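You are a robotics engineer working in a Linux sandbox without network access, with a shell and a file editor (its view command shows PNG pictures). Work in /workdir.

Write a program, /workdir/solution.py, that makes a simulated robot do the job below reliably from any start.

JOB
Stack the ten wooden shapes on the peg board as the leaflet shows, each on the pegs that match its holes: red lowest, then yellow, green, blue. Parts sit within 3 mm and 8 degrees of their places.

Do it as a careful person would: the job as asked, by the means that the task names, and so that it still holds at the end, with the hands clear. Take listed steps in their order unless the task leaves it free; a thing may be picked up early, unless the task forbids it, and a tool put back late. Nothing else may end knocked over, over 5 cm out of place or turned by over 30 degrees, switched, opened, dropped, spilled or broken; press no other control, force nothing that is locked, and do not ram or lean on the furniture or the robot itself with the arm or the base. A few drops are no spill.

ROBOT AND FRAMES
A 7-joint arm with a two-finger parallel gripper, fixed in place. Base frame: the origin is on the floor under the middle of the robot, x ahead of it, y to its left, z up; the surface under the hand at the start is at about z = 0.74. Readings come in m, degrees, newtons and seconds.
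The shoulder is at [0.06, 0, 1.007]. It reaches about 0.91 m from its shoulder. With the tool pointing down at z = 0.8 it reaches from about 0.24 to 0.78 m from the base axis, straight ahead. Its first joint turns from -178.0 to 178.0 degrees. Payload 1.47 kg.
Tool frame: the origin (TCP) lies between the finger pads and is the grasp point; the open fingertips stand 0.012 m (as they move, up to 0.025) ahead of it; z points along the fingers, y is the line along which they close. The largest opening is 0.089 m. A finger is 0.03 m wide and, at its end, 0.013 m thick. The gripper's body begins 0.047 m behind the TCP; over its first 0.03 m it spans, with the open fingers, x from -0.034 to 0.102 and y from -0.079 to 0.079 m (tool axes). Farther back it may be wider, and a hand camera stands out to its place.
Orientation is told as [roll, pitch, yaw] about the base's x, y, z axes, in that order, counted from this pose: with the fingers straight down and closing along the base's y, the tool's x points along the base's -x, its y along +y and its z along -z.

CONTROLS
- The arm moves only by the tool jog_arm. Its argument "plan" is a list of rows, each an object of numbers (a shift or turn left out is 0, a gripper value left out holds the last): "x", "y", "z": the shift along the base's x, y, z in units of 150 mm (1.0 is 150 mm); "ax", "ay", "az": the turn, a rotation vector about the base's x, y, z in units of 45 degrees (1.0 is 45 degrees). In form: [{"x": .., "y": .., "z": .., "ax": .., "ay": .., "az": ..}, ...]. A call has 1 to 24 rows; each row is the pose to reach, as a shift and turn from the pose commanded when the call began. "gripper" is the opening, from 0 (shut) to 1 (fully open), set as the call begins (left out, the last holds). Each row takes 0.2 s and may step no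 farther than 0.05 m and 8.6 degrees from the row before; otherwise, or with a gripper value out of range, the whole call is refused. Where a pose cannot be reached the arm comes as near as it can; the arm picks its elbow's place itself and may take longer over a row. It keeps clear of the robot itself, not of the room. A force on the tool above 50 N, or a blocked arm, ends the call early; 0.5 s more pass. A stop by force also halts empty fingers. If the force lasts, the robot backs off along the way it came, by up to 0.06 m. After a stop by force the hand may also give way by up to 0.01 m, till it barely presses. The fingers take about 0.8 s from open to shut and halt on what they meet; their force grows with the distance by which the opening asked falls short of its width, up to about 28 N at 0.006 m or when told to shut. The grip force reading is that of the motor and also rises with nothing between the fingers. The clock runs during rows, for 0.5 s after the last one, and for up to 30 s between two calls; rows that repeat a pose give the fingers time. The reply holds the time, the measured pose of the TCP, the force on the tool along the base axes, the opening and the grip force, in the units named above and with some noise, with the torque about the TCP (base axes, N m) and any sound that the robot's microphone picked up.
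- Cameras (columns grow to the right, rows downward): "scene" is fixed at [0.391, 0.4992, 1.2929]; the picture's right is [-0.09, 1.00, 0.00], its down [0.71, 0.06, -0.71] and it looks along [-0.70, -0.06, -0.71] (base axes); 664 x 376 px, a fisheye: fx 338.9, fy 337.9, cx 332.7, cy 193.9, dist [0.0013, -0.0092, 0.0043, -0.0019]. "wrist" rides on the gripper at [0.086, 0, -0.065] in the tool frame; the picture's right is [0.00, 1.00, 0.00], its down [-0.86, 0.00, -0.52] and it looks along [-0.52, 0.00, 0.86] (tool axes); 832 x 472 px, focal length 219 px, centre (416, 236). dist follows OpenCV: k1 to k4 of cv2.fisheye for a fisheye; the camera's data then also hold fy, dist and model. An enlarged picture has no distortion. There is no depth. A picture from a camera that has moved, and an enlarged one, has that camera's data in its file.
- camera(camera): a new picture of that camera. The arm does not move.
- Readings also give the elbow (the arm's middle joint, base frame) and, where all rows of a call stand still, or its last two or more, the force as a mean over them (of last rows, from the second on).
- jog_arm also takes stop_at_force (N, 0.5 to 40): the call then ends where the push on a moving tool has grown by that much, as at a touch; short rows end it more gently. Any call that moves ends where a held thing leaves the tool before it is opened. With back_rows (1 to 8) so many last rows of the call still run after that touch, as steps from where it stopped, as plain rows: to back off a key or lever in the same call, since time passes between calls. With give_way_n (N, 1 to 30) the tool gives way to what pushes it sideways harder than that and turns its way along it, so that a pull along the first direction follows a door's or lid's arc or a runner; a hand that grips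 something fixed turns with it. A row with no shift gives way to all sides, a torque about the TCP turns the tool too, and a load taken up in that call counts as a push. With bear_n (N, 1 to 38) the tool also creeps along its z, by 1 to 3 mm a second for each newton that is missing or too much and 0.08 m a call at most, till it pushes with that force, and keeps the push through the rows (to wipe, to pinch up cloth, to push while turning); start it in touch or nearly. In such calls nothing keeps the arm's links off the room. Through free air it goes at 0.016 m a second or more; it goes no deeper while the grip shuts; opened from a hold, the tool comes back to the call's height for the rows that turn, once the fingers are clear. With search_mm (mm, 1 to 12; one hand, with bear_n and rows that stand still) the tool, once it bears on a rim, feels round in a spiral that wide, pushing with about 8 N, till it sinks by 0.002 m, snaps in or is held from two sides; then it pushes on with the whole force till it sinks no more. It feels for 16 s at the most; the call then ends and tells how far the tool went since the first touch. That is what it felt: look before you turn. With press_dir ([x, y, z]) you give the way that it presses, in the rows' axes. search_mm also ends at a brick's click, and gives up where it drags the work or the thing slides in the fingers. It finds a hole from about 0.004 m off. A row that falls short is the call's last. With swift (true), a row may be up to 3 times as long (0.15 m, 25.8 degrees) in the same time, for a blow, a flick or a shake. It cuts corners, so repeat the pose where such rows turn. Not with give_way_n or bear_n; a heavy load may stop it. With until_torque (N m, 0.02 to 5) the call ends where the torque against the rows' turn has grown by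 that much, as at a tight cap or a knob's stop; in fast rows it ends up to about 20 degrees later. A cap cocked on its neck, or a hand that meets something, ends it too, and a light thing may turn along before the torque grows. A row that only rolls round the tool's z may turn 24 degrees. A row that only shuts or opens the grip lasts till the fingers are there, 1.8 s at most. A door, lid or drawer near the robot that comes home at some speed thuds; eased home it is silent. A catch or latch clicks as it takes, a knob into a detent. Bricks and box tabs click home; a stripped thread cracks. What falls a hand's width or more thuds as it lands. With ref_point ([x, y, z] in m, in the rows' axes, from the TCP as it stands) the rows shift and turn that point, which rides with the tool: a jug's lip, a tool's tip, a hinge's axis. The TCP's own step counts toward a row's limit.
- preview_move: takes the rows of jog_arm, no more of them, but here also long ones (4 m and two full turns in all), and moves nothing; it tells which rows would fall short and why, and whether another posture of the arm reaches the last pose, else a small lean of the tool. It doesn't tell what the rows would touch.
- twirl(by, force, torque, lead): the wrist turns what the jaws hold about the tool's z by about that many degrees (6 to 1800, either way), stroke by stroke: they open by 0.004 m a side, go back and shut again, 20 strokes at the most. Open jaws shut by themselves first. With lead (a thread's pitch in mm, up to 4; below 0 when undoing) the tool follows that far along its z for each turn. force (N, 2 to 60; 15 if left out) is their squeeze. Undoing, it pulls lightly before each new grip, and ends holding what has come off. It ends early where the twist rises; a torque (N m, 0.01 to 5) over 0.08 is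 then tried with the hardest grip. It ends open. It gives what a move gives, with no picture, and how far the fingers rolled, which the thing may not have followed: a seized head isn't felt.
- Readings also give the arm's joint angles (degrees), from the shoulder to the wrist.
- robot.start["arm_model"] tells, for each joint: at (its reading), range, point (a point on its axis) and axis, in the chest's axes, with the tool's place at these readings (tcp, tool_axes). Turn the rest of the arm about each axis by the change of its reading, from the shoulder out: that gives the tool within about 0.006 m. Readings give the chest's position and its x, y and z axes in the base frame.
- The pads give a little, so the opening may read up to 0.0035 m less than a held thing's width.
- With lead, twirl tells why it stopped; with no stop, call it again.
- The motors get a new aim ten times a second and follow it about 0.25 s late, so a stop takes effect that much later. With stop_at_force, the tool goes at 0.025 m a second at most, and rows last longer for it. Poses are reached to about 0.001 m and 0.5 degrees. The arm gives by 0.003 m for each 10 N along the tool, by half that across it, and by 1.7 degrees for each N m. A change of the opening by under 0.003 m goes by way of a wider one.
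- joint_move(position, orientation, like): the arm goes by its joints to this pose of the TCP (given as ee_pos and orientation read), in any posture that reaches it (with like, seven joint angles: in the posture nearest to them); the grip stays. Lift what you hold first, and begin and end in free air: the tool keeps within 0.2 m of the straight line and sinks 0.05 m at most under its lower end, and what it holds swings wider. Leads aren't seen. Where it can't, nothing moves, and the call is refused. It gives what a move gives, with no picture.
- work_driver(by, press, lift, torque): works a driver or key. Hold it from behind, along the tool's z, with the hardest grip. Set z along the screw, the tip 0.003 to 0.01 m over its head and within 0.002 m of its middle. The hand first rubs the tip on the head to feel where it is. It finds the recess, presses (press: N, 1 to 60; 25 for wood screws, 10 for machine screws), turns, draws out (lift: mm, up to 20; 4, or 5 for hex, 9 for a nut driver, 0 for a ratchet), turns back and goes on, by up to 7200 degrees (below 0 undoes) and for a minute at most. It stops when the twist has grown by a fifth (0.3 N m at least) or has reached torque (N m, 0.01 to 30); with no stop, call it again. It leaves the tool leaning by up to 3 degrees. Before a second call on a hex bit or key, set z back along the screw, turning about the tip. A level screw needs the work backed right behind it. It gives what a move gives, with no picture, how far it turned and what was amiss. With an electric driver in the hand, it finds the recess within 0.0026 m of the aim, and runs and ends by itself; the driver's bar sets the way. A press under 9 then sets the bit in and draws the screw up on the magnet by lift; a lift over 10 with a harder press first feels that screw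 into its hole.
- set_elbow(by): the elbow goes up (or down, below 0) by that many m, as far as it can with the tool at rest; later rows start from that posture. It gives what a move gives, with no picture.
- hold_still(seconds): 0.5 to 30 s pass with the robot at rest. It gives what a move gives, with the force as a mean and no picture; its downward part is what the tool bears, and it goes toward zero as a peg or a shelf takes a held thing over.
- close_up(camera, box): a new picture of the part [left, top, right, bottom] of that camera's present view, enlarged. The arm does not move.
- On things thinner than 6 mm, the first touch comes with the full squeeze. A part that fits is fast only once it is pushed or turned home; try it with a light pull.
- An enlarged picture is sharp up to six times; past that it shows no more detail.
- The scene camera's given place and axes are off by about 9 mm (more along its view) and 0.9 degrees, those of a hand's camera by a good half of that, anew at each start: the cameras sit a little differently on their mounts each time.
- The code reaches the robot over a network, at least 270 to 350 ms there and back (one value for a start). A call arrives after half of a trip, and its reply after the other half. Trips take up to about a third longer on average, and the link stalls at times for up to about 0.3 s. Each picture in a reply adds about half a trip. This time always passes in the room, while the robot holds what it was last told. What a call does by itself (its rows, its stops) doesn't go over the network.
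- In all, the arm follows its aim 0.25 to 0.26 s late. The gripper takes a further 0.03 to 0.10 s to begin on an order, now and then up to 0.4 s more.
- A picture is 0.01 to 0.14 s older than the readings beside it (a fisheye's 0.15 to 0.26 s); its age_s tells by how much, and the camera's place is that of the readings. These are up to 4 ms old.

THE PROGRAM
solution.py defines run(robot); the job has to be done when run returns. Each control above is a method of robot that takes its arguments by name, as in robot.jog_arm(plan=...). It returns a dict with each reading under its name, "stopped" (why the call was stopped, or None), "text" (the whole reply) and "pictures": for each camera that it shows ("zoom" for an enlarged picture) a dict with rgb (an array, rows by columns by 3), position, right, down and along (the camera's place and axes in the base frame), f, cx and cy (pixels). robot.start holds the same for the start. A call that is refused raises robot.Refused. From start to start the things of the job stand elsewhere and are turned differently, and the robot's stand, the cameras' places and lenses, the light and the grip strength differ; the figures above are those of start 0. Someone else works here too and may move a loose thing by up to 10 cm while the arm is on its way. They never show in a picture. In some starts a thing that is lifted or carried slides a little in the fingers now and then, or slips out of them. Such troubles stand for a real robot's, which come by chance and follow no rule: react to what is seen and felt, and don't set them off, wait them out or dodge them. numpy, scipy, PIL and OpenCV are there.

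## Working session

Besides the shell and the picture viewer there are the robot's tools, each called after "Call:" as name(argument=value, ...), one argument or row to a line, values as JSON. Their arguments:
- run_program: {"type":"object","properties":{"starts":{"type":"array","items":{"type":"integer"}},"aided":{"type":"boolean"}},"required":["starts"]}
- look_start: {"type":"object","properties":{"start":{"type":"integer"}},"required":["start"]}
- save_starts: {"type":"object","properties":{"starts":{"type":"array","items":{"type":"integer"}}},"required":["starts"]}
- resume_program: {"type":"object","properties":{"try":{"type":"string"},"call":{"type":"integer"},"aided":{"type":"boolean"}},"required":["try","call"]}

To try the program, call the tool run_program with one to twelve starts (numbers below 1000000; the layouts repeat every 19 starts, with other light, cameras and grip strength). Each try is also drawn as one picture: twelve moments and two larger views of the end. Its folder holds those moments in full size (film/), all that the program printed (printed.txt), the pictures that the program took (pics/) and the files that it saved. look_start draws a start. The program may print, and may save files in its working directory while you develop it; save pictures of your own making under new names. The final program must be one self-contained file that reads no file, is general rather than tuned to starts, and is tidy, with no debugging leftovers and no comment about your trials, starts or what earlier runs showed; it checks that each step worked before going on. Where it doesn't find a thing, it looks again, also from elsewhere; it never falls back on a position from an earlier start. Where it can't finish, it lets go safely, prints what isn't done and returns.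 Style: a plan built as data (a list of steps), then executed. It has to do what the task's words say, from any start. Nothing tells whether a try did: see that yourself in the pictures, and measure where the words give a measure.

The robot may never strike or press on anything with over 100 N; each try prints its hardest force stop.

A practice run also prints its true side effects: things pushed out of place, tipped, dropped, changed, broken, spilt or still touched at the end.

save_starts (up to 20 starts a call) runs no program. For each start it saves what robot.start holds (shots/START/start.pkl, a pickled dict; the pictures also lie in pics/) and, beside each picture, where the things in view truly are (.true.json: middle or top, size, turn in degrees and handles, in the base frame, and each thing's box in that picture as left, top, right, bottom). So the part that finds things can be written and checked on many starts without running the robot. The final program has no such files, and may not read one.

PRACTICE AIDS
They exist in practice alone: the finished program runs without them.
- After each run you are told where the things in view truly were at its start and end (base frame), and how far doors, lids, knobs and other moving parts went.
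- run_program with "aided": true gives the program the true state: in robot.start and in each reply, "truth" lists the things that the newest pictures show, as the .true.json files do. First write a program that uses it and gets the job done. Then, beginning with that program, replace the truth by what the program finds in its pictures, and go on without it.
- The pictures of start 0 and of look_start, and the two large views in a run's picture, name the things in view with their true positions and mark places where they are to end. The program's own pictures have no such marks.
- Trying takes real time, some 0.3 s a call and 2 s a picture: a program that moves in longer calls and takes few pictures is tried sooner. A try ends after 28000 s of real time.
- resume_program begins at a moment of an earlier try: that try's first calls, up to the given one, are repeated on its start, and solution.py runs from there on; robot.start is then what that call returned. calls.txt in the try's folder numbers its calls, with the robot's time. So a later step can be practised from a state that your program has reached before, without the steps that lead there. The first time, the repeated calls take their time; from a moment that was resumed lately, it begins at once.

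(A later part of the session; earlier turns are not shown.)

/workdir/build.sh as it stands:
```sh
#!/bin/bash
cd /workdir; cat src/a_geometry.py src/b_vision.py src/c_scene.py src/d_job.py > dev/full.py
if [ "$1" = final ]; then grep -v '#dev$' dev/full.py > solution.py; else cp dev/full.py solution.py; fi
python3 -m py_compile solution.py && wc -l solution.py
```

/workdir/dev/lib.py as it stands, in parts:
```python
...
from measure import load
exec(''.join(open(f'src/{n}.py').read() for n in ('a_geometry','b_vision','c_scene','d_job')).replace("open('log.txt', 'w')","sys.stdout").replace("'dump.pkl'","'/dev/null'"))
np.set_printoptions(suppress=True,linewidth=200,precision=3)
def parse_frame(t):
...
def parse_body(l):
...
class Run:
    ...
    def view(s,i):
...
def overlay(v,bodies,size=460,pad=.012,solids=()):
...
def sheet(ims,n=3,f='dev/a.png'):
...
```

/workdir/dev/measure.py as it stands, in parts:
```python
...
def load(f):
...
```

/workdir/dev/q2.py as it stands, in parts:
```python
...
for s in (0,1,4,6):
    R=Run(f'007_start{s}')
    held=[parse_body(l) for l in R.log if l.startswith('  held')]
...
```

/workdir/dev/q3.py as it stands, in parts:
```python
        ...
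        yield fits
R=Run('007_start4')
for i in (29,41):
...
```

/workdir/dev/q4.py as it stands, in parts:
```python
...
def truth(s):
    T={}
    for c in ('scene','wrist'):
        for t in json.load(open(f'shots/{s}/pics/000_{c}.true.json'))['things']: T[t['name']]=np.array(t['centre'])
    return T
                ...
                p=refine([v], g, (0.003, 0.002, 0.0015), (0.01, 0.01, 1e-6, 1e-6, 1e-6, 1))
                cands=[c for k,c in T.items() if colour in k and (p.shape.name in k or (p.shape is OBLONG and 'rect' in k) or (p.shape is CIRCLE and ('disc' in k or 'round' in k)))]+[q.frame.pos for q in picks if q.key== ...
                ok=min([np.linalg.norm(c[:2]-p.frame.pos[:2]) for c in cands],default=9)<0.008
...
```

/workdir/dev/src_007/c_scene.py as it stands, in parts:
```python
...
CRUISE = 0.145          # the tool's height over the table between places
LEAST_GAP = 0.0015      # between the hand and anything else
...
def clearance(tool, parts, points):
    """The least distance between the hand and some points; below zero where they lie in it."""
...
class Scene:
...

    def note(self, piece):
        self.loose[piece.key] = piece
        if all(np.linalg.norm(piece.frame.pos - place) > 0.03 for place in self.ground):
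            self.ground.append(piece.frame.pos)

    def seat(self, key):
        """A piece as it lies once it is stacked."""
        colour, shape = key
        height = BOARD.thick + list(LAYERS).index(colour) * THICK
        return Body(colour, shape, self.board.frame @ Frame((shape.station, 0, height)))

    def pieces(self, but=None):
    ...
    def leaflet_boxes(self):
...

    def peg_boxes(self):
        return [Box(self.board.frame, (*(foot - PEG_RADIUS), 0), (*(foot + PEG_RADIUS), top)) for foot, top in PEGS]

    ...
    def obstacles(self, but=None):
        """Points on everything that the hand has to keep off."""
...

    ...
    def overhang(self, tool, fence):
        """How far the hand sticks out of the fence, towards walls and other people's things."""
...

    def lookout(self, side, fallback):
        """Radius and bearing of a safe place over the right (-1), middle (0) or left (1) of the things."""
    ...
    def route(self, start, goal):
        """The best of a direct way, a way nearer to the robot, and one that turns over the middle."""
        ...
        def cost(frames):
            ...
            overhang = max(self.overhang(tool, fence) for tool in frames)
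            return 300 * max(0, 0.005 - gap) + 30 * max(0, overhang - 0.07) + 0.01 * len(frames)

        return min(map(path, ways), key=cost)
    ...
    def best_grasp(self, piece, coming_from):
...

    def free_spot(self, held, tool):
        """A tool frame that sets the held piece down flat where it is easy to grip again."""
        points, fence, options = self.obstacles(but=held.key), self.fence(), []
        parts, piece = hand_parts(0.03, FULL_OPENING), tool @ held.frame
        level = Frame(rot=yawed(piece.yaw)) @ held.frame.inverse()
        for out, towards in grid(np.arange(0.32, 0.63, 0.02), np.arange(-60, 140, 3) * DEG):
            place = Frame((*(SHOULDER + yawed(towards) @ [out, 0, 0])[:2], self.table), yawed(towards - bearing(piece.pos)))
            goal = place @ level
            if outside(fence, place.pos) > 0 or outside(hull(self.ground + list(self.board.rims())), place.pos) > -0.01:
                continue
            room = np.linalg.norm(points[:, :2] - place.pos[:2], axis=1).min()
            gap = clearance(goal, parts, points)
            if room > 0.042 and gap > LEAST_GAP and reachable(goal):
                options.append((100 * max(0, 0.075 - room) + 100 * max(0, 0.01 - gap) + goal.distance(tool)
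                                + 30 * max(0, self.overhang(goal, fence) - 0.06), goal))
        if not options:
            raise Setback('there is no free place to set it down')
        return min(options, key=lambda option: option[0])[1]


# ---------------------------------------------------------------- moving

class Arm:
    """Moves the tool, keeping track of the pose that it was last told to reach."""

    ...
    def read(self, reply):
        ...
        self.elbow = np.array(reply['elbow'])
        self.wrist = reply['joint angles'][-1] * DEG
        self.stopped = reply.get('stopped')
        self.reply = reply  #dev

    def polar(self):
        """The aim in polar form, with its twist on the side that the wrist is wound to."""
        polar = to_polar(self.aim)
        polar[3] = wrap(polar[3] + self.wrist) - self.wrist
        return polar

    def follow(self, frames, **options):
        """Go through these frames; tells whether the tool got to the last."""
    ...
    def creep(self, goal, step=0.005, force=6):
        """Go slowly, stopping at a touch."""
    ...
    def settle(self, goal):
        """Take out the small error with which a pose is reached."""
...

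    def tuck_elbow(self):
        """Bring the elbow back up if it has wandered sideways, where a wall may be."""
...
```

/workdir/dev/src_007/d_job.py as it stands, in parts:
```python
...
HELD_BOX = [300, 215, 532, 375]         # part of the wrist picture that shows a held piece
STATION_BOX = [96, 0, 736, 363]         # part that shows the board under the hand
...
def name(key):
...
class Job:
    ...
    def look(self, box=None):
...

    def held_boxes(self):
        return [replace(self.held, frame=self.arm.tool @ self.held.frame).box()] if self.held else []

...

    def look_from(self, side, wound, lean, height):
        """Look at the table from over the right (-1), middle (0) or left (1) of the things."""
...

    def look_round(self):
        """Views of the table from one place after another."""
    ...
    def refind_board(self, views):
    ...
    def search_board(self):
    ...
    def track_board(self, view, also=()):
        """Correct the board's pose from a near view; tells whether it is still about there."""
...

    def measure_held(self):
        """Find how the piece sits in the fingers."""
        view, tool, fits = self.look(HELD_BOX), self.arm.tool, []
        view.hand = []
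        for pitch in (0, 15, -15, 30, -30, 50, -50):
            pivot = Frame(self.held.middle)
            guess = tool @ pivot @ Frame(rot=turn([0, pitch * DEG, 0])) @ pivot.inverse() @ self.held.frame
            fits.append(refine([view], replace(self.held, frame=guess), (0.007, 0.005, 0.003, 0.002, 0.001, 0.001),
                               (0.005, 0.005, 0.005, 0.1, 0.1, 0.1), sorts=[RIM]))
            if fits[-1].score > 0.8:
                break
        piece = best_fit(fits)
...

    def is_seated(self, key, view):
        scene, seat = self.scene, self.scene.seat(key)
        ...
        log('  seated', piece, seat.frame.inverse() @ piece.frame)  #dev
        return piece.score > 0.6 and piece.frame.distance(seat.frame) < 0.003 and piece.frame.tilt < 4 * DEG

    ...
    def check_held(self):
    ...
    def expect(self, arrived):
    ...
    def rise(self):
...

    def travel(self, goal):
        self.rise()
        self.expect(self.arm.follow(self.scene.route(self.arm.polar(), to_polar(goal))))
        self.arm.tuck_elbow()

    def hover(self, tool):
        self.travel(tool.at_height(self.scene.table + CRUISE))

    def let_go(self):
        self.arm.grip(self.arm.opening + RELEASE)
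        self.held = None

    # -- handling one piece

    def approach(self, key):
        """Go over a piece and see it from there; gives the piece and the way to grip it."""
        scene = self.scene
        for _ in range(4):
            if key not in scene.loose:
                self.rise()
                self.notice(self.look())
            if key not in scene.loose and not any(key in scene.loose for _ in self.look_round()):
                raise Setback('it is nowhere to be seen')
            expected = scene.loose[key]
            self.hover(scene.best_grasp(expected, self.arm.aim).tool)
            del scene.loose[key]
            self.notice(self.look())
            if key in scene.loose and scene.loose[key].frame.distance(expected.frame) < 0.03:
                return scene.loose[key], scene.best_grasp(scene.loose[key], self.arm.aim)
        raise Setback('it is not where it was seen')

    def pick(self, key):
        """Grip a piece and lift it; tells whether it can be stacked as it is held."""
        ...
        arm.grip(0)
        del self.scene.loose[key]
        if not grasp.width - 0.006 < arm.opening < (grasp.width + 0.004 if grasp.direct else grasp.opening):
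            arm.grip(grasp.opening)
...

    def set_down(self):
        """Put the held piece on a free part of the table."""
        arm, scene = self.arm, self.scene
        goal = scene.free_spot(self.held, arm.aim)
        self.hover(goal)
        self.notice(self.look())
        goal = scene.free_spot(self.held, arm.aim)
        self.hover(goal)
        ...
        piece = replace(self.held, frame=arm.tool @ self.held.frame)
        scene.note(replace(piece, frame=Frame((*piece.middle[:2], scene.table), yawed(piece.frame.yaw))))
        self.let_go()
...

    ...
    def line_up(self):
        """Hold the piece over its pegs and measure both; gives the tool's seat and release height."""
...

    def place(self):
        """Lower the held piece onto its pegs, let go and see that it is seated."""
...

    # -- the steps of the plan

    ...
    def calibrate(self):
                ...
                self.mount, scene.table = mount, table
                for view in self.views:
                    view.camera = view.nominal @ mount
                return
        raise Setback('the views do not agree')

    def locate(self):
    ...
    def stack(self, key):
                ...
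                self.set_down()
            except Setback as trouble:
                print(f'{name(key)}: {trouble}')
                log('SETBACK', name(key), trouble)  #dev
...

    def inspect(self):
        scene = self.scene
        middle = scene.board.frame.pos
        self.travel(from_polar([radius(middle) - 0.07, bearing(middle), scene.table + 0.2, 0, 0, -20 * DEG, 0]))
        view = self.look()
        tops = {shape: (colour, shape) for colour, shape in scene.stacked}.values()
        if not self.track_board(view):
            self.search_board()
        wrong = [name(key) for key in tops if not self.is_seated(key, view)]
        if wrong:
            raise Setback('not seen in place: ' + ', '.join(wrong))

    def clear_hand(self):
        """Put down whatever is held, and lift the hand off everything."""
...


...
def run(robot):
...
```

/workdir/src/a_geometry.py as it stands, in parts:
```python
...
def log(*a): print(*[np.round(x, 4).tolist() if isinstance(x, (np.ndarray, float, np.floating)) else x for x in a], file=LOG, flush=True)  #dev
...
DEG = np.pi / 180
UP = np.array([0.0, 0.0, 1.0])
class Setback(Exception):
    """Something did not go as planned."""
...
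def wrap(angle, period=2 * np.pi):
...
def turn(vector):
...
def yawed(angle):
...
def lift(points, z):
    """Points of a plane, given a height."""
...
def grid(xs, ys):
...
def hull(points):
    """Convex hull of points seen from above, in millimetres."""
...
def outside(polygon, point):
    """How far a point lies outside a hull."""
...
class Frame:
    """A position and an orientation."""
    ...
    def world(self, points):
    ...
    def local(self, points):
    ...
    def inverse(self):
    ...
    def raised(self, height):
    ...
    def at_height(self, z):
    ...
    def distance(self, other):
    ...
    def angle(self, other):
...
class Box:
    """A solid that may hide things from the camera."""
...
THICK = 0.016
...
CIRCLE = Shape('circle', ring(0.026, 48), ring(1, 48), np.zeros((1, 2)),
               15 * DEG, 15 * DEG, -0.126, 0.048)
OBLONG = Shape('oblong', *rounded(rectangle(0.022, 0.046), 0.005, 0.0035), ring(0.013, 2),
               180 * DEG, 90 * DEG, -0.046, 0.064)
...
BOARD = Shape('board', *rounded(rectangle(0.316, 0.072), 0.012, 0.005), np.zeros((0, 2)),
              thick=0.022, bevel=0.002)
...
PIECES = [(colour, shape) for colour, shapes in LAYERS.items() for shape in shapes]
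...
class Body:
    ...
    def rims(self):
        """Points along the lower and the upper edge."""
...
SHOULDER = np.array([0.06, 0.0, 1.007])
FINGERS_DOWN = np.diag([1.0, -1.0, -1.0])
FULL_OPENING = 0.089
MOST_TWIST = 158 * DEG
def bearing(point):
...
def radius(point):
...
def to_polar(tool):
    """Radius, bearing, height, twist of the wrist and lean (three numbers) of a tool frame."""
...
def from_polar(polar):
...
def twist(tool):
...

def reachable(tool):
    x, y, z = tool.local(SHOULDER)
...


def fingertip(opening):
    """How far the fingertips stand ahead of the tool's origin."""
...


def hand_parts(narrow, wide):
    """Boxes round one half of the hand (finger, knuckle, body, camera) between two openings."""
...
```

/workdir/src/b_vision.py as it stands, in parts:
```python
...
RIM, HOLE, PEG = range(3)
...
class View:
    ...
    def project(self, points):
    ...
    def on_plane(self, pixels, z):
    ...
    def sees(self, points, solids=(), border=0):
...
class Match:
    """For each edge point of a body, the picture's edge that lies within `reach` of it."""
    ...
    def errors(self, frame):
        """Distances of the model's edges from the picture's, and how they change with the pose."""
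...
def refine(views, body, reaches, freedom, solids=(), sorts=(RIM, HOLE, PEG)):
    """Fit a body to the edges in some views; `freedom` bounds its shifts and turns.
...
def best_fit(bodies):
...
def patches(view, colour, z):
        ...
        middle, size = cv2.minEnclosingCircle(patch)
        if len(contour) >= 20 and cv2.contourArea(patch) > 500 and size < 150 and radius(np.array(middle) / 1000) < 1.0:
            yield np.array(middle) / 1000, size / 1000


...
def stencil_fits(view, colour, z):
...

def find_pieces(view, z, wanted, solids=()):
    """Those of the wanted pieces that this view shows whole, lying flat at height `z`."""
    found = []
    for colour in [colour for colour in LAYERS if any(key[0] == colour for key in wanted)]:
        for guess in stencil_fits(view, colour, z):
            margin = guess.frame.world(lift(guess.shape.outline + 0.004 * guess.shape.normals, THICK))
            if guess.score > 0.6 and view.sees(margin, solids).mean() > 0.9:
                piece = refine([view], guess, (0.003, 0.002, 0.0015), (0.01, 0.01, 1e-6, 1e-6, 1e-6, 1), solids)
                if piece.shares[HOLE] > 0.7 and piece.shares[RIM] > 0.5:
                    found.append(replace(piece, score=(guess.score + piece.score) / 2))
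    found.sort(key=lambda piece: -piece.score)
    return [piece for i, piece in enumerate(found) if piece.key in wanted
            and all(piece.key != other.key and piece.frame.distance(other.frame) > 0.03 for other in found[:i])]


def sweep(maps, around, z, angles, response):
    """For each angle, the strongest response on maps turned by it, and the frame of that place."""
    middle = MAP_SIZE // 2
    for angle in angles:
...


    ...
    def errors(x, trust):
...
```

```bash
cd /workdir && python3 - <<'E'
s=open('dev/q4.py').read()
s=s.replace("T[t['name']]=np.array(t['centre'])","T[t['name']+str(t['centre'])]=np.array(t['centre'])")
import re
s=s.replace("if colour in k and (p.shape.name in k or (p.shape is OBLONG and 'rect' in k) or (p.shape is CIRCLE and ('disc' in k or 'round' in k)))]+[q.frame.pos for q in picks if q.key==p.key and q.score>0.85]","if p.shape.name in k]+[q.frame.pos for q in picks if q.key==p.key]")
open('dev/q4.py','w').write(s)
E
sed -i 's/and size < 150 and/and size < 100 and/' src/b_vision.py
cd dev; python3 q4.py
```

```text
0 35 1.0527639661516461
1 90 1.2257498078876072
4 32 1.5163797438144684
6 16 1.4636275321245193
true 681 [[0.584 0.133 0.   ]
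 [0.74  0.381 0.497]
 [0.817 0.5   0.547]
 [0.859 0.62  0.688]
 [0.873 0.708 0.875]]
true low
[[0.    0.    1.    0.879 0.5   0.625 1.    0.477 1.    0.398 0.576]
 [0.    0.    1.    0.853 0.647 0.562 1.    0.46  2.    0.314 0.625]
 [0.    0.    1.    0.839 0.5   0.609 1.    0.548 3.    0.276 0.812]
 [0.    0.    1.    0.866 0.608 0.646 1.    0.462 5.    0.136 0.676]
 [0.    0.    1.    0.837 0.85  0.625 1.    0.447 9.    0.303 0.317]
 [0.    1.    1.    0.897 0.76  0.562 1.    0.382 1.    0.4   0.575]
 [0.    1.    1.    0.853 0.627 0.542 1.    0.391 2.    0.314 0.625]
 [0.    1.    1.    0.921 0.417 0.688 1.    0.449 0.    0.223 0.716]
 [0.    1.    1.    0.846 0.5   0.547 1.    0.513 3.    0.277 0.812]
 [0.    1.    1.    0.853 0.62  0.656 1.    0.447 4.    0.041 0.586]
 [0.    1.    1.    0.858 0.517 0.594 1.    0.417 6.    0.519 0.319]
 [0.    1.    1.    0.819 0.517 0.578 1.    0.56  8.    0.709 0.255]
 [0.    1.    1.    0.862 0.75  0.656 1.    0.349 9.    0.303 0.318]
 [0.    2.    1.    0.859 0.588 0.521 1.    0.557 2.    0.314 0.624]
 [0.    2.    1.    0.893 0.5   0.562 1.    0.498 1.    0.4   0.574]
 [0.    2.    1.    0.853 0.967 0.641 1.    0.35  6.    0.521 0.318]
 [0.    2.    1.    0.835 0.517 0.562 1.    0.4   8.    0.709 0.254]
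 [0.    3.    1.    0.898 0.5   0.562 1.    0.449 1.    0.398 0.576]
 [0.    3.    1.    0.851 0.588 0.542 1.    0.415 2.    0.313 0.625]
 [0.    3.    1.    0.923 0.5   0.688 1.    0.423 0.    0.222 0.715]
 [0.    3.    1.    0.844 0.5   0.5   1.    0.498 3.    0.276 0.812]
 [0.    3.    1.    0.821 0.56  0.656 1.    0.358 4.    0.041 0.586]
 [0.    3.    1.    0.852 0.608 0.583 1.    0.387 5.    0.134 0.675]
 [0.    4.    1.    0.897 0.5   0.562 1.    0.349 1.    0.398 0.576]
 [0.    4.    1.    0.867 0.627 0.625 1.    0.34  2.    0.314 0.626]
 [0.    4.    1.    0.74  0.483 0.875 1.    0.575 8.    0.707 0.257]
 [0.    4.    1.    0.777 0.608 0.667 1.    0.534 7.    0.582 0.12 ]
 [0.    4.    1.    0.843 0.867 0.672 1.    0.279 9.    0.302 0.317]
 [0.    5.    1.    0.829 0.608 0.646 1.    0.496 7.    0.584 0.118]
 [0.    5.    1.    0.848 0.717 0.547 1.    0.285 9.    0.303 0.318]
 [0.    6.    1.    0.897 0.5   0.5   1.    0.343 1.    0.4   0.575]
 [0.    6.    1.    0.782 0.46  0.938 1.    0.464 4.    0.042 0.587]
 [0.    7.    1.    0.893 0.5   0.5   1.    0.343 1.    0.4   0.575]
 [0.    8.    1.    0.853 0.627 0.542 1.    0.398 2.    0.314 0.625]
 [0.    8.    1.    0.9   0.72  0.625 1.    0.383 1.    0.399 0.575]
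 [0.    8.    1.    0.844 0.5   0.5   1.    0.526 3.    0.277 0.811]
 [0.    8.    1.    0.851 0.58  0.531 1.    0.468 4.    0.041 0.586]
 [0.    8.    1.    0.859 0.517 0.609 1.    0.4   6.    0.519 0.319]
 [0.    8.    1.    0.847 0.627 0.604 1.    0.516 7.    0.584 0.118]
 [0.    8.    1.    0.817 0.5   0.578 1.    0.537 8.    0.708 0.256]]
false passing
[[ 0.     0.     0.     0.743  0.549  0.667  1.     0.551  5.     0.522  0.315]
 [ 0.     4.     0.     0.737  0.529  0.667  1.     0.578  7.     0.708  0.25 ]
 [ 0.     5.     0.     0.753  0.529  0.688  1.     0.348  5.     0.525  0.32 ]
 [ 0.     6.     0.     0.72   0.569  0.792  1.     0.459  5.     0.045  0.581]
 [ 0.     6.     0.     0.651  0.583  0.672  1.     0.455  6.     0.049  0.578]
 [ 0.     7.     0.     0.722  0.588  0.833  1.     0.459  5.     0.045  0.582]
 [ 0.    18.     0.     0.758  0.569  0.667  1.     0.566  7.     0.711  0.251]
 [ 0.    28.     0.     0.764  0.569  0.833  1.     0.592  5.     0.046  0.58 ]
 [ 0.    28.     0.     0.75   0.567  0.656  1.     0.587  6.     0.05   0.579]
 [ 0.    28.     0.     0.795  0.617  0.938  0.902  0.586  5.     0.137  0.675]
 [ 0.    32.     0.     0.81   0.608  0.979  1.     0.596  5.     0.137  0.676]
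 [ 0.    33.     0.     0.806  0.608  0.958  1.     0.596  5.     0.137  0.676]
 [ 0.    34.     0.     0.893  0.78   0.656  1.     0.347  1.     0.283  0.502]
 [ 0.    35.     0.     0.927  0.771  1.     1.     0.566  0.     0.211  0.58 ]
 [ 0.    35.     0.     0.821  0.8    0.75   1.     0.499  1.     0.269  0.516]
 [ 0.    35.     0.     0.814  0.725  0.792  1.     0.436  2.     0.328  0.447]
 [ 0.    35.     0.     0.742  0.567  0.656  1.     0.382  3.     0.392  0.377]
 [ 0.    36.     0.     0.805  0.608  1.     1.     0.596  5.     0.137  0.676]
 [ 0.    37.     0.     0.804  0.608  1.     1.     0.596  5.     0.137  0.676]
 [ 0.    38.     0.     0.895  0.74   0.656  1.     0.348  1.     0.282  0.502]
 [ 0.    40.     0.     0.801  0.608  0.958  1.     0.598  5.     0.137  0.676]
 [ 0.    42.     0.     0.924  0.854  1.     1.     0.567  0.     0.211  0.58 ]
 [ 0.    42.     0.     0.829  0.84   0.906  1.     0.5    1.     0.269  0.516]
 [ 0.    42.     0.     0.817  0.725  0.75   1.     0.437  2.     0.328  0.448]
 [ 0.    43.     0.     0.805  0.608  0.979  1.     0.596  5.     0.137  0.676]
 [ 0.    44.     0.     0.813  0.627  1.     1.     0.596  5.     0.137  0.676]
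 [ 0.    45.     0.     0.803  0.627  1.     1.     0.596  5.     0.137  0.676]
 [ 1.     4.     0.     0.745  0.49   0.75   1.     0.314  5.     0.43   0.483]
 [ 1.     5.     0.     0.783  0.51   0.667  1.     0.561  2.    -0.063  0.576]
 [ 1.     6.     0.     0.759  0.549  0.688  1.     0.62   2.    -0.066  0.576]
 [ 1.    18.     0.     0.736  0.51   0.667  1.     0.369  5.     0.435  0.478]
 [ 1.    25.     0.     0.756  0.471  0.667  1.     0.462  5.     0.322  0.643]
 [ 1.    37.     0.     0.753  0.451  0.75   1.     0.462  5.     0.322  0.644]
 [ 1.    45.     0.     0.755  0.471  0.667  1.     0.466  5.     0.322  0.643]
 [ 1.    48.     0.     0.734  0.51   0.667  1.     0.367  5.     0.431  0.483]
 [ 1.    53.     0.     0.734  0.549  0.667  1.     0.37   5.     0.436  0.477]
 [ 1.    55.     0.     0.755  0.569  0.667  1.     0.314  2.    -0.067  0.57 ]
 [ 1.    57.     0.     0.757  0.608  0.667  1.     0.315  2.    -0.067  0.57 ]
 [ 1.    66.     0.     0.736  0.451  0.667  1.     0.423  5.     0.333  0.642]
 [ 1.    68.     0.     0.752  0.471  0.667  1.     0.465  5.     0.322  0.643]]
```

```bash
cd /workdir && cat > dev/q5.py <<'E'
from lib import *
R=Run('007_start0'); v=R.view(4); ims=[]
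for g in stencil_fits(v,'red',R.table):
    if g.score>.8:
        p=refine([v], g, (0.003, 0.002, 0.0015), (0.01, 0.01, 1e-6, 1e-6, 1e-6, 1)); print(g,p)
        ims+=[overlay(v,[g],340),overlay(v,[p],340)]
sheet(ims[:8],4)
E
cd dev; python3 q5.py
```

```text
red oblong <[398.3, 574.9, 740.5] [0.0, 0.0, 140.0]> s=0.90 [] red oblong <[398.5, 575.9, 740.5] [0.0, 0.0, 140.8]> s=0.50 [0.5, 0.56]
red triangle <[313.4, 625.2, 740.5] [0.0, 0.0, 110.0]> s=0.87 [] red triangle <[313.7, 625.6, 740.5] [0.0, 0.0, 106.3]> s=0.62 [0.63, 0.62]
```

View /workdir/dev/a.png

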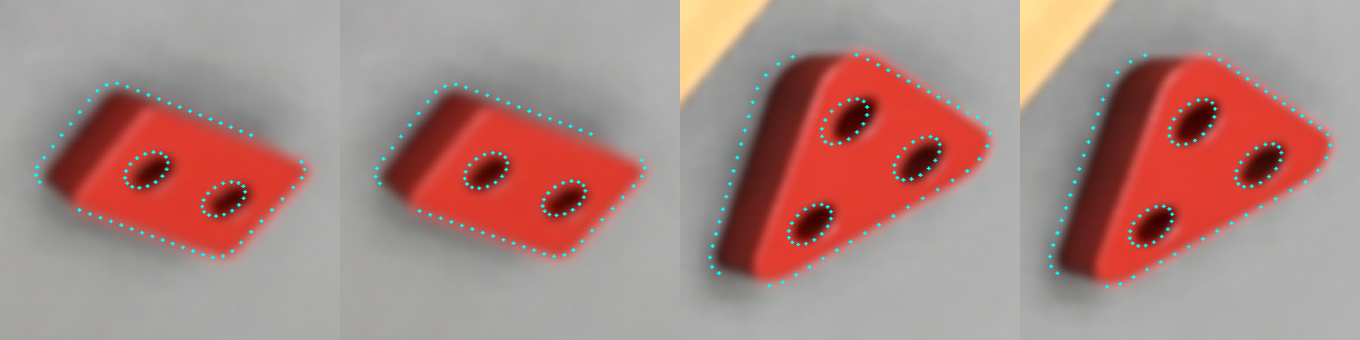

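```bash
cd /workdir && grep "  see" runs/007_start0/log.txt | sed -n 5p; cat > dev/q5.py <<'E'
from lib import *
R=Run('007_start0'); v=R.view(4); ims=[]
for g in stencil_fits(v,'red',R.table):
    if g.score>.8:
        for fz in (1e-6,.01):
            p=refine([v], g, (0.003, 0.002, 0.0015), (0.01, 0.01, fz, 1e-6, 1e-6, 1)); print(p)
            m=Match(v,p,.0015,(),(RIM,HOLE)); print(np.round(m.errors(p.frame)[0]/m.scale,1)[::3], len(m.local), m.seen.sum())
E
cd dev; python3 q5.py
```

```text
  see ['ro 0.88 0.404,0.587', 'rt 0.98 0.314,0.639', 'ys 0.82 0.532,0.319', 'gs 0.98 0.732,0.250', 'gt 0.98 0.600,0.105', 'bs 0.80 0.302,0.318']
red oblong <[398.5, 575.9, 740.5] [0.0, 0.0, 140.8]> s=0.50 [0.5, 0.56]
[ 0.   0.   0.   2.1  1.8  1.9  1.8  1.7 -0.1 -0.1 -0.1 -0.   0.2  0.1 -0.7 -1.7 -1.7  0.  -0.2 -0.3 -1.7 -1.7 -0.8  0. ] 71 82
red oblong <[410.5, 585.3, 727.8] [-0.0, 0.0, 140.7]> s=0.91 [1.0, 0.91]
[-0.2 -0.1 -0.   0.5  0.2  0.3  0.1  0.1 -0.1 -0.1 -0.3  0.3  0.1 -0.1 -0.1  0.1  0.2 -1.  -0.  -0.3 -0.2 -1.1 -0.5  0.  -1.  -1.  -0.6 -0.6] 82 82
red triangle <[313.7, 625.6, 740.5] [0.0, 0.0, 106.3]> s=0.62 [0.63, 0.62]
[ 0.8 -0.   0.1  0.2  0.1  0.2  0.3  0.1  0.1  0.1  0.4  0.2  0.7 -1.2 -1.7 -0.2  0.4 -0.6 -1.6 -1.9 -0.2  0.4 -0.9 -1.4 -1.6 -0.6] 76 99
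red triangle <[318.0, 635.3, 731.5] [0.0, 0.0, 106.5]> s=0.98 [1.0, 0.98]
[-0.1  0.1  0.1  0.1  0.1 -0.4 -0.1 -0.  -0.  -0.1  0.1  0.4  0.1 -0.   0.1  0.1  0.2 -1.  -0.8  0.1 -0.1 -0.2 -0.8 -0.9 -1.3 -0.8 -0.1  0.2 -0.3  0.2 -0.8 -0.9 -0.7] 99 99
```

```bash
cd /workdir && python3 - <<'E'
p='src/b_vision.py'; s=open(p).read()
a=s.index('def find_pieces('); b=s.index('def sweep(')
new='''def find_pieces(view, z, wanted, solids=()):
    """Those of the wanted pieces that this view shows whole, lying flat at height `z`."""
    colours = {colour for colour, _ in wanted}
    guesses = sorted((guess for colour in colours for guess in stencil_fits(view, colour, z)), key=lambda g: -g.score)
    found = []
    for index, guess in enumerate(guesses):
        margin = guess.frame.world(lift(guess.shape.outline + 0.004 * guess.shape.normals, THICK))
        if (guess.score > 0.74 and guess.key in wanted and view.sees(margin, solids).mean() > 0.9
                and all(guess.frame.distance(better.frame) > 0.028 for better in guesses[:index])
                and all(guess.key != piece.key for piece in found)):
            piece = refine([view], guess, (0.003, 0.002, 0.0015), (0.01, 0.01, 0.01, 1e-6, 1e-6, 1), solids)
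            top = view.on_plane(view.project(piece.frame.world(THICK * UP)[None]), z + THICK)[0]
            if piece.shares[HOLE] > 0.55:
                found.append(replace(piece, frame=Frame(top - THICK * UP, piece.frame.rot), score=guess.score))
    return found


'''
s=s[:a]+new+s[b:]
open(p,'w').write(s)
E
cat > dev/q4.py <<'E'
from lib import *
import cProfile
def truth(s):
    T={}
    for c in ('scene','wrist'):
        for t in json.load(open(f'shots/{s}/pics/000_{c}.true.json'))['things']: T[t['name']+str(t['centre'])]=np.array(t['centre'])
    return T
rows=[]
for s in (0,1,4,6):
    R=Run(f'007_start{s}'); T=truth(s); t0=time.time(); n=0
    picks=[parse_body(l) for l in R.log if l.startswith('  pick')]
    board=[parse_body(l) for l in R.log if l.startswith('  board')][0]
    solid=[Box(board.frame,(-.16,-.035,.02),(.16,.035,.03))]
    for i,d in enumerate(R.vd):
        if d[2]>230 or (s==1 and i%2): continue
        v=R.view(i); n+=1
        for p in find_pieces(v,R.table,PIECES,solid):
            cands=[c for k,c in T.items() if p.shape.name in k]+[q.frame.pos for q in picks if q.key==p.key]
            e=min([np.linalg.norm(c[:2]-p.frame.pos[:2]) for c in cands],default=9)
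            rows.append((s,i,e*1e3,p.score,p.shares[RIM],p.shares[HOLE],np.linalg.norm(v.camera.pos-p.frame.pos),PIECES.index(p.key),*p.frame.pos[:2]))
    print(s,n,(time.time()-t0)/n)
rows=np.array(rows); ok=rows[:,2]<10
print('true',ok.sum(), np.percentile(rows[ok][:,2:6],[0,1,5,25,50,95],axis=0))
print('false'); print(rows[~ok][:30])
v=R.view(2); cProfile.run('find_pieces(v,R.table,PIECES)','dev/prof')
import pstats; pstats.Stats('dev/prof').sort_stats('tottime').print_stats(4)
E
cd dev; python3 q4.py
```

```text
0 35 0.8767214979444231
1 40 0.7894610285758972
4 32 0.8474454581737518
6 16 0.9503802061080933
true 460 [[0.007 0.74  0.458 0.562]
 [0.023 0.777 0.5   0.572]
 [0.075 0.806 0.627 0.641]
 [0.389 0.856 0.917 0.896]
 [0.73  0.87  1.    0.984]
 [6.046 0.932 1.    1.   ]]
false
[[  0.     18.    180.043   0.758   0.529   0.625   0.566   7.      0.712   0.252]
 [  4.     54.    151.519   0.761   0.647   0.688   0.465   7.      0.396  -0.136]
 [  4.     67.    254.586   0.899   1.      1.      0.336   5.      0.586   0.141]]
Mon Dec 21 10:17:16 2026    dev/prof

         111674 function calls in 1.107 seconds

   Ordered by: internal time
   List reduced from 203 to 4 due to restriction <4>

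   ncalls  tottime  percall  cumtime  percall filename:lineno(function)
      407    0.345    0.001    0.345    0.001 {matchTemplate}
        8    0.062    0.008    0.077    0.010 <string>:315(mask)
     1253    0.048    0.000    0.121    0.000 <string>:46(ring)
```

```bash
cd /workdir && cat > dev/q6.py <<'E'
from lib import *
def fit_held(view, held):
    fits=[]
    for x,z,pitch in [(0,0,0),(0,.006,0),(.006,0,0),(-.006,0,0),(0,-.005,0),(0,0,20),(0,0,-20),(0,.006,40),(0,.006,-40)]:
        pivot=Frame(held.middle)
        guess=replace(held,frame=Frame(held.middle+[x,0,z],turn([0,pitch*DEG,0]))@pivot.inverse()@held.frame)
        rough=refine([view],guess,(.006,.004,.003,.002),(.01,.01,.01,1e-6,.3,1e-6),sorts=[RIM])
        fits.append(refine([view],rough,(.0015,.001,.001),(.005,.005,.005,.1,.1,.1)))
    return fits
R=Run('007_start4')
b=[parse_body(l) for l in R.log if l.startswith('  pick yellow triangle')][-1]
tool=parse_frame('499.5 434.1 764.3 180.0 -0.0 10.7')
held=replace(b,frame=tool.inverse()@b.frame); print(held)
ims=[]
for i in (44,46):
    v=R.view(i); v.hand=[]; v.camera=v.tool.inverse()@v.camera; t0=time.time()
    fits=fit_held(v,held); print(time.time()-t0)
    for f in fits: print(f)
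    ims+=[overlay(v,[best_fit(fits)]),]
ims.append(overlay(v,[held]))
sheet(ims)
E
cd dev; python3 q6.py
```

```text
yellow triangle <[0.0, -6.1, 25.2] [-180.0, 0.0, -60.0]> s=0.00 []
0.7699952125549316
yellow triangle <[-0.4, -11.1, 26.2] [174.3, 8.7, -58.9]> s=0.08 [0.33, 0.08]
yellow triangle <[4.8, -6.3, 26.0] [173.9, 5.3, -59.3]> s=0.02 [0.18, 0.02]
yellow triangle <[9.1, -6.9, 23.2] [-174.7, -1.9, -58.8]> s=0.08 [0.22, 0.08]
yellow triangle <[-3.1, -8.4, 20.2] [-179.3, 0.8, -59.4]> s=0.23 [0.63, 0.23]
yellow triangle <[0.5, -6.0, 14.0] [-178.9, -0.7, -59.8]> s=1.00 [1.0, 1.0]
yellow triangle <[7.9, -6.1, 20.6] [156.5, 14.3, -62.6]> s=0.19 [0.35, 0.19]
yellow triangle <[-3.6, -6.5, 20.9] [-162.5, -9.7, -61.5]> s=0.15 [0.33, 0.15]
yellow triangle <[25.7, -4.4, 9.7] [131.7, 20.3, -73.0]> s=0.21 [0.27, 0.21]
yellow triangle <[1.2, -6.8, 25.8] [-147.4, -18.6, -63.7]> s=0.12 [0.2, 0.12]
0.6543641090393066
yellow triangle <[2.0, -9.1, 22.1] [179.5, 0.5, -59.2]> s=0.17 [0.39, 0.17]
yellow triangle <[-0.8, -8.0, 27.9] [178.1, 2.2, -61.2]> s=0.15 [0.18, 0.15]
yellow triangle <[5.3, -9.3, 23.7] [178.5, 0.6, -60.8]> s=0.02 [0.33, 0.02]
yellow triangle <[-3.1, -8.4, 19.8] [179.5, 2.5, -58.9]> s=0.25 [0.71, 0.25]
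yellow triangle <[-3.1, -8.4, 19.8] [179.5, 2.6, -58.9]> s=0.27 [0.71, 0.27]
yellow triangle <[-6.0, -11.7, 30.6] [167.2, 4.6, -57.0]> s=0.15 [0.51, 0.15]
yellow triangle <[-1.7, -7.4, 21.7] [-166.6, -11.5, -62.0]> s=0.08 [0.29, 0.08]
yellow triangle <[8.6, -0.9, 28.5] [139.5, 19.5, -67.2]> s=0.15 [0.22, 0.15]
yellow triangle <[-4.8, -7.9, 28.0] [-146.9, -18.0, -66.1]> s=0.08 [0.22, 0.08]
```

View /workdir/dev/a.png

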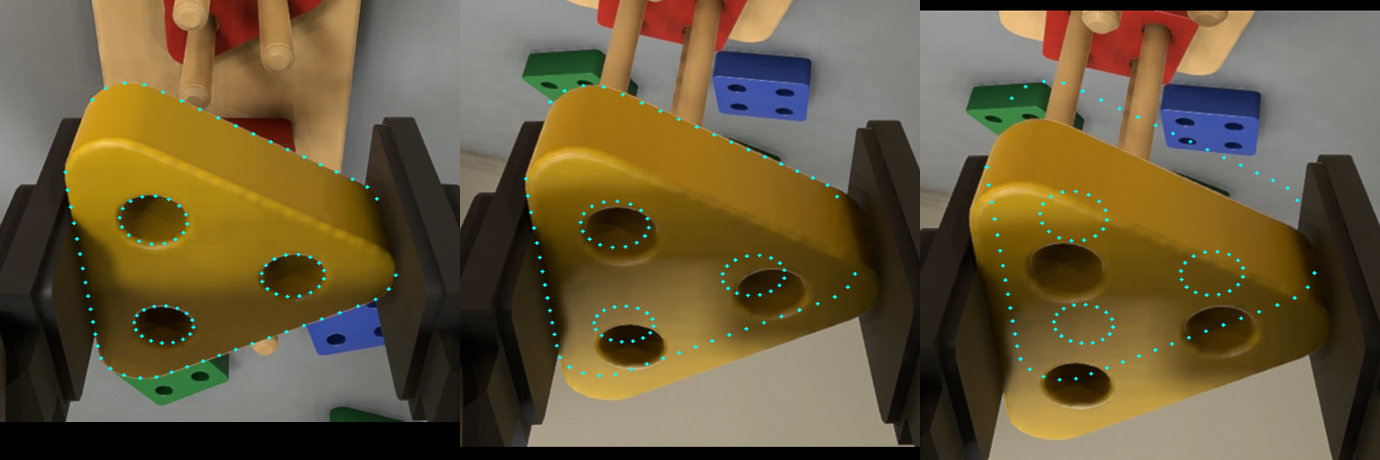

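```bash
cd /workdir && python3 - <<'E'
def sub(p,old,new,count=1):
    s=open(p).read(); assert old in s,(p,old); open(p,'w').write(s.replace(old,new,count))
def between(p,a,b,new):
    s=open(p).read(); i=s.index(a); j=s.index(b,i); open(p,'w').write(s[:i]+new+s[j:])
A,B,C,D=[f'src/{n}.py' for n in ('a_geometry','b_vision','c_scene','d_job')]

between(A,'def reachable(tool):','def fingertip(','''def wrist_point(tool):
    """The place of the wrist's bending joint, from the shoulder."""
    inwards = tool.local(SHOULDER) * [1, 1, 0]
    return tool.world(0.076 * inwards / np.linalg.norm(inwards) - 0.247 * UP) - SHOULDER


def reachable(tool):
    return np.linalg.norm(wrist_point(tool)) < 0.636 and radius(tool.pos) > 0.19 and abs(twist(tool)) < MOST_TWIST


def wrist_bend(tool):
    """The angle between forearm and fingers; where it is small, the wrist may flip over."""
    x, y, z = wrist = wrist_point(tool)
    stretch = np.linalg.norm(wrist)
    corner = np.arccos(min(1.0, (stretch ** 2 + FOREARM ** 2 - UPPER_ARM ** 2) / (2 * stretch * FOREARM)))
    pitch = np.arccos(z / stretch) + corner + 13 * DEG
    return np.arccos(yawed(np.arctan2(y, x)) @ [np.sin(pitch), 0, np.cos(pitch)] @ tool.rot[:, 2])


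''')
sub(A,"FINGERS_DOWN =","UPPER_ARM, FOREARM = 0.298, 0.351\nFINGERS_DOWN =")

sub(B,'def sweep(','''def fit_held(view, held):
    """The best fit of a piece that may have slid or swivelled between the pads; all in the tool's frame."""
    slides = [(x, z, pitch) for x, z in grid(np.arange(-2, 3), np.arange(-3, 4)) for pitch in range(-2, 3)]
    best = replace(held, score=0.0)
    for x, z, pitch in sorted(slides, key=np.linalg.norm):
        slide = Frame(held.middle + [0.006 * x, 0, 0.005 * z], turn([0, 20 * DEG * pitch, 0])) @ Frame(-held.middle)
        fit = refine([view], replace(held, frame=slide @ held.frame), (0.006, 0.004, 0.002),
                     (0.01, 0.01, 0.01, 1e-6, 0.3, 1e-6), sorts=[RIM])
        if fit.score > 0.4:
            fit = refine([view], fit, (0.0015, 0.001, 0.001), (0.005, 0.005, 0.005, 0.1, 0.1, 0.1))
            best = best_fit([best, replace(fit, score=(2 * fit.shares[RIM] + fit.shares[HOLE]) / 3)])
        if best.score > 0.8:
            break
    return best


def sweep(''')

between(C,'    def note(self, piece):','    def seat(','''    def note(self, piece):
        """Take a sighting in place of those that it contradicts, unless it is a doubtful one."""
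        rivals = [key for key, other in self.loose.items()
                  if key == piece.key or other.frame.distance(piece.frame) < 0.028]
        if piece.score > 0.8 or all(key == piece.key and self.loose[key].frame.distance(piece.frame) < 0.028
                                    for key in rivals):
            self.loose = {key: other for key, other in self.loose.items() if key not in rivals} | {piece.key: piece}
            if all(np.linalg.norm(piece.frame.pos - place) > 0.03 for place in self.ground):
                self.ground.append(piece.frame.pos)

''')
sub(C,'''    def peg_boxes(self):''','''    def board_boxes(self):
        """The board's top face, which hides the table under it."""
        return [Box(self.board.frame, (-0.165, -0.043, BOARD.thick - 0.002), (0.165, 0.043, BOARD.thick))] \\
            if self.board else []

    def peg_boxes(self):''')
sub(C,'''            return 300 * max(0, 0.005 - gap) + 30 * max(0, overhang - 0.07) + 0.01 * len(frames)
''','''            bend = min(map(wrist_bend, frames))
            return (300 * max(0, 0.005 - gap) + 30 * max(0, overhang - 0.07) + 3 * max(0, 25 * DEG - bend)
                    + 0.01 * len(frames))
''')
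between(C,'    def free_spot(','# ----','''    def free_spot(self, held, tool):
        """A tool frame that sets the held piece down flat where it is easy to grip again."""
        points, fence, options = self.obstacles(but=held.key), self.fence(), []
        among = hull(self.ground + list(self.board.rims()))
        parts, piece = hand_parts(0.03, FULL_OPENING), tool @ held.frame
        for out, towards in grid(np.arange(0.32, 0.65, 0.02), np.arange(-60, 140, 3) * DEG):
            place = (*(SHOULDER + yawed(towards) @ [out, 0, 0])[:2], self.table)
            room = np.linalg.norm(points[:, :2] - place[:2], axis=1).min()
            if room < 0.042 or outside(among, place) > -0.01:
                continue
            for wound in np.arange(-3, 4) * 30 * DEG:
                goal = Frame(place, yawed(piece.yaw + towards - bearing(piece.pos) + wound)) @ held.frame.inverse()
                gap = clearance(goal, parts, points)
                if gap > LEAST_GAP and reachable(goal) and reachable(goal.at_height(self.table + CRUISE)):
                    options.append((100 * max(0, 0.075 - room) + 100 * max(0, 0.01 - gap)
                                    + 30 * max(0, self.overhang(goal, fence) - 0.06)
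                                    + 6 * max(0, 35 * DEG - wrist_bend(goal))
                                    + goal.distance(tool) + 0.1 * abs(wound), goal))
        if not options:
            raise Setback('there is no free place to set it down')
        return min(options, key=lambda option: option[0])[1]


''')
sub(C,"        self.wrist = reply['joint angles'][-1] * DEG\n","        self.joints = np.array(reply['joint angles']) * DEG\n")
sub(C,"wrap(polar[3] + self.wrist) - self.wrist","wrap(polar[3] + self.joints[6]) - self.joints[6]")
sub(C,'''    def tuck_elbow(self):''','''    def feel_in(self):
        """Feel round in a small spiral for the way down, and follow it with a light push."""
        self.read(self.robot.jog_arm(plan=[{'z': 0.0}] * 3, bear_n=10, search_mm=4, press_dir=[0, 0, -1]))
        log('   feel', self.tool, self.aim, self.reply['text'][:900])  #dev
        self.aim = self.tool

    def flipped(self):
        return self.joints[5] < 0 or abs(self.joints[4]) > 120 * DEG

    def unflip(self, goal):
        """Go by the joints to a frame in free air, into the posture with the wrist bent down."""
        angles = Rotation.from_matrix(goal.rot @ np.diag([-1.0, 1.0, -1.0])).as_euler('xyz', degrees=True)
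        like = [bearing(goal.pos) / DEG, -10, 0, 120, 0, 70, -twist(goal) / DEG]
        self.read(self.robot.joint_move(position=goal.pos.tolist(), orientation=angles.tolist(), like=like))
        log('   unflip', goal, self.tool, self.joints / DEG, self.stopped)  #dev
        self.aim = self.tool

    def tuck_elbow(self):''')

between(D,'    def held_boxes(self):','    def look_from(','''    def look_closely(self, view, points):
        """An enlarged picture of the part of a view that shows these points."""
        pixels = view.project(points)
        middle, half = (pixels.min(0) + pixels.max(0)) / 2, np.maximum(0.65 * np.ptp(pixels, axis=0), 45)
        box = np.clip([middle - half, middle + half], 0, view.size)
        return self.look(box.astype(int).ravel().tolist()) if (box[1] - box[0]).min() > 40 else view

    def held_boxes(self):
        return [replace(self.held, frame=self.arm.tool @ self.held.frame).box()] if self.held else []

    def notice(self, view):
        """Note the loose pieces that a view shows."""
        scene = self.scene
        wanted = [key for key in PIECES if key not in scene.stacked and not (self.held and key == self.held.key)]
        found = find_pieces(view, scene.table, wanted, scene.leaflet_boxes() + scene.board_boxes() + self.held_boxes())
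        for piece in found[::-1]:
            scene.note(piece)
        log('  see', [f'{p.colour[0]}{p.shape.name[0]} {p.score:.2f} {p.frame.pos[0]:.3f},{p.frame.pos[1]:.3f}' for p in found])  #dev

''')
between(D,'    def measure_held(self):','    def is_seated(','''    def measure_held(self):
        """Find how the piece sits in the fingers; tells whether it could be made out."""
        view, tool = self.look(HELD_BOX), self.arm.tool
        view.hand, view.camera = [], tool.inverse() @ view.camera
        piece = fit_held(view, self.held)
        log('  held', replace(piece, frame=tool @ piece.frame), 'in hand', piece.frame, 'change', (piece.middle - self.held.middle) * 1e3, round(piece.frame.angle(self.held.frame) / DEG, 1))  #dev
        if piece.score > 0.65:
            self.held = piece
        return piece.score > 0.65

''')
sub(D,"piece.frame.distance(seat.frame) < 0.003 and","piece.frame.distance(seat.frame) < 0.004 and")
between(D,'    def travel(self, goal):','    def hover(','''    def travel(self, goal):
        arm, scene = self.arm, self.scene
        self.rise()
        arrived = arm.follow(scene.route(arm.polar(), to_polar(goal)))
        if arm.flipped() and not arm.stopped:
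            free_air = np.r_[scene.lookout(0, arm.tool.pos), scene.table + 0.26, np.zeros(4)]
            arm.follow(scene.route(arm.polar(), free_air))
            arm.unflip(from_polar(free_air))
            arrived = arm.follow(scene.route(arm.polar(), to_polar(goal)))
        self.expect(arrived)
        arm.tuck_elbow()

''')
between(D,'    def approach(self, key):','    def pick(','''    def approach(self, key):
        """Go over a piece and see it from there; gives the piece and the way to grip it."""
        scene = self.scene
        for _ in range(4):
            if key not in scene.loose:
                self.rise()
                self.notice(self.look())
            if key not in scene.loose and not any(key in scene.loose for _ in self.look_round()):
                raise Setback('it is nowhere to be seen')
            expected = scene.loose.pop(key)
            self.hover(scene.best_grasp(expected, self.arm.aim).tool)
            self.notice(self.look())
            if key in scene.loose and scene.loose[key].frame.distance(expected.frame) < 0.03:
                piece = scene.loose.pop(key)
                return piece, scene.best_grasp(piece, self.arm.aim)
        raise Setback('it is not where it was seen')

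''')
sub(D,"        del self.scene.loose[key]\n        if not grasp.width","        if not grasp.width")
sub(D,'''        goal = scene.free_spot(self.held, arm.aim)
        self.hover(goal)
        self.notice(self.look())
''','''        self.hover(scene.free_spot(self.held, arm.aim))
        self.measure_held()
        self.notice(self.look())
''')
sub(D,"scene.note(replace(piece, frame=Frame((*piece.middle[:2], scene.table), yawed(piece.frame.yaw))))","scene.note(replace(piece, frame=Frame((*piece.middle[:2], scene.table), yawed(piece.frame.yaw)), score=1.0))")
between(D,'    def place(self):','    # -- the steps','''    def lower(self):
        """Lower the held piece down its pegs; tells whether it went all the way."""
        arm, scene, key = self.arm, self.scene, self.held.key
        tool, short = self.line_up()
        tips = scene.table + key[1].peg_top - scene.seat(key).frame.pos[2]
        log('  place', tool, short, tips)  #dev
        self.hover(tool)
        self.expect(arm.creep(tool.raised(tips + 0.004), 0.02))
        arm.settle(tool.raised(tips + 0.004))
        if arm.creep(tool.raised(tips - 0.008), 0.002, force=10):
            self.probe(tool, tips, key)  #dev
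            arm.creep(tool.raised(short), force=10)
        elif arm.opening > 0.02:
            arm.feel_in()
        self.check_held()
        return arm.tool.pos[2] - tool.pos[2] < short + 0.004

    def probe(self, tool, tips, key):  #dev
        arm = self.arm; mid = tool.raised(tips - 0.017); out = []  #dev
        if not arm.creep(mid, force=10): return  #dev
        for axis in (0, 1):  #dev
            for d in (1, -1):  #dev
                g = Frame(mid.pos + 0.0024 * d * tool.rot[:, axis], tool.rot)  #dev
                arm.follow([g] * 4)  #dev
                out.append((mid.local(arm.tool.pos)[axis] * 1e3, (arm.force @ tool.rot)[axis]))  #dev
        arm.follow([mid])  #dev
        log('  PROBE', name(key), np.array(out).ravel())  #dev

    def place(self):
        """Put the held piece on its pegs, let go and see that it is seated."""
        scene, key = self.scene, self.held.key
        if not any(self.lower() for _ in range(3)):
            self.set_down()
            raise Setback('it does not slide down its pegs')
        self.let_go()
        self.rise()
        view = self.look(STATION_BOX)
        self.track_board(view, [scene.seat(key)])
        if not self.is_seated(key, view):
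            raise Setback('it is not seated')
        scene.stacked.append(key)

''')
sub(D,'''        for view in self.views:
            self.notice(view)
        if not self.refind_board(self.views):
            self.search_board()
''','''        for view in self.views:
            self.notice(view)
        if not self.refind_board(self.views):
            self.search_board()
''')
sub(D,"            except Setback as trouble:\n                print","            except (Setback, self.robot.Refused) as trouble:\n                print")
between(D,'    def inspect(self):','    def clear_hand(','''    def inspect(self):
        scene = self.scene
        middle = scene.board.frame.pos
        self.travel(from_polar([radius(middle) - 0.07, bearing(middle), scene.table + 0.2, 0, 0, -20 * DEG, 0]))
        view = self.look()
        self.track_board(self.look_closely(view, scene.board.rims()))
        tops = {shape: (colour, shape) for colour, shape in scene.stacked}.values()
        wrong = [name(key) for key in tops if not self.is_seated(key, self.look_closely(view, scene.seat(key).rims()))]
        if wrong:
            raise Setback('not seen in place: ' + ', '.join(wrong))

''')
E
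./build.sh && cat > dev/q7.py <<'E'
from lib import *
print(wrist_bend(Frame([0.2562,0.4608,1.0895],np.diag([-1.,1,-1])))/DEG)
for r,z,tw,l in ((.45,.98,0,37),(.43,.77,0,45),(.6,.77,0,45),(.6,.77,60,45),(.6,.77,90,45),(.45,.79,0,0),(.3,.77,0,0),(.22,.77,0,0),(.82,.77,0,45)):
    t=from_polar([r,.5,z,tw*DEG,0,-l*DEG,0]); print(r,z,tw,l,round(wrist_bend(t)/DEG),reachable(t))
for s in (0,1,4,6):
    R=Run(f'007_start{s}')
    held=[parse_body(l) for l in R.log if l.startswith('  held')]
    idx=[i for i,d in enumerate(R.vd) if d[2]>600]
    out=[]
    for b,i in zip(held,idx):
        v=R.view(i); v.hand=[]; v.camera=v.tool.inverse()@v.camera
        h=replace(b,frame=v.tool.inverse()@b.frame)
        if b.score<.8: h.frame=parse_frame('0.0, -6.1, 25.2 -180.0, 0.0, -60.0')
        t0=time.time(); f=fit_held(v,h); out.append(f'{f.score:.2f}/{time.time()-t0:.1f}s/{f.frame.pos[2]*1e3:.1f}')
    print(s,*out)
E
cd dev; python3 q7.py
```

```text
1317 solution.py
83.778539913511
0.45 0.98 0 37 12 True
0.43 0.77 0 45 55 True
0.6 0.77 0 45 32 True
0.6 0.77 60 45 45 True
0.6 0.77 90 45 68 True
0.45 0.79 0 0 33 True
0.3 0.77 0 0 22 True
0.22 0.77 0 0 24 True
0.82 0.77 0 45 1 True
0 0.97/0.0s/26.4 0.57/3.7s/14.8 0.97/0.0s/27.4 0.51/3.6s/10.6 0.49/3.0s/-1.1
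1 0.83/0.0s/25.9 0.70/2.6s/52.1 0.97/0.0s/26.0 0.37/3.9s/42.1 0.70/3.3s/15.3 0.34/2.3s/2.9 0.36/2.5s/23.8 0.34/2.5s/25.7 0.39/2.6s/31.9 0.35/2.1s/24.3 0.41/2.6s/18.3 0.48/3.2s/17.6
4 0.99/0.0s/26.2 0.66/4.1s/12.7 0.67/4.0s/12.6 1.00/0.0s/25.7 0.45/4.4s/10.0 0.45/3.7s/7.8 1.00/0.1s/14.0 0.98/0.3s/13.8 0.97/0.3s/13.8 0.95/0.2s/13.2 0.97/0.3s/13.1 0.43/4.5s/19.0 0.39/4.5s/14.7 0.41/3.6s/13.5
6 0.96/0.0s/26.4 0.00/3.2s/25.2 0.00/3.2s/25.2 0.00/3.2s/25.2 0.00/3.2s/25.2 0.40/3.2s/38.0 0.00/2.4s/25.2
```

```bash
cd /workdir && sed -i "s/if b.score<.8: h.frame/if s==4 and 44<=i<=52: h.frame/" dev/q7.py && cd dev && python3 q7.py | tail -4
```

```text
0 0.97/0.0s/26.4 0.99/0.0s/26.1 0.97/0.0s/27.4 1.00/0.0s/25.1 0.99/0.0s/26.1
1 0.84/0.0s/26.0 0.99/0.0s/26.4 0.95/0.0s/26.0 0.96/0.0s/25.5 1.00/0.0s/26.1 1.00/0.0s/26.4 1.00/0.0s/27.2 1.00/0.0s/27.2 0.94/0.0s/27.0 0.97/0.0s/26.3 0.98/0.0s/25.8 0.99/0.0s/27.1
4 0.99/0.0s/26.2 1.00/0.0s/30.3 1.00/0.0s/30.0 1.00/0.0s/25.7 1.00/0.0s/25.0 0.97/0.0s/27.2 1.00/0.0s/14.0 0.98/0.1s/13.8 0.97/0.1s/13.8 0.95/0.1s/13.2 0.97/0.1s/13.1 1.00/0.0s/24.4 1.00/0.0s/28.3 1.00/0.0s/25.1
6 0.96/0.0s/26.4 0.95/0.0s/25.9 0.95/0.0s/25.9 0.92/0.0s/26.2 1.00/0.0s/27.2 1.00/0.0s/26.5 1.00/0.0s/27.1
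```

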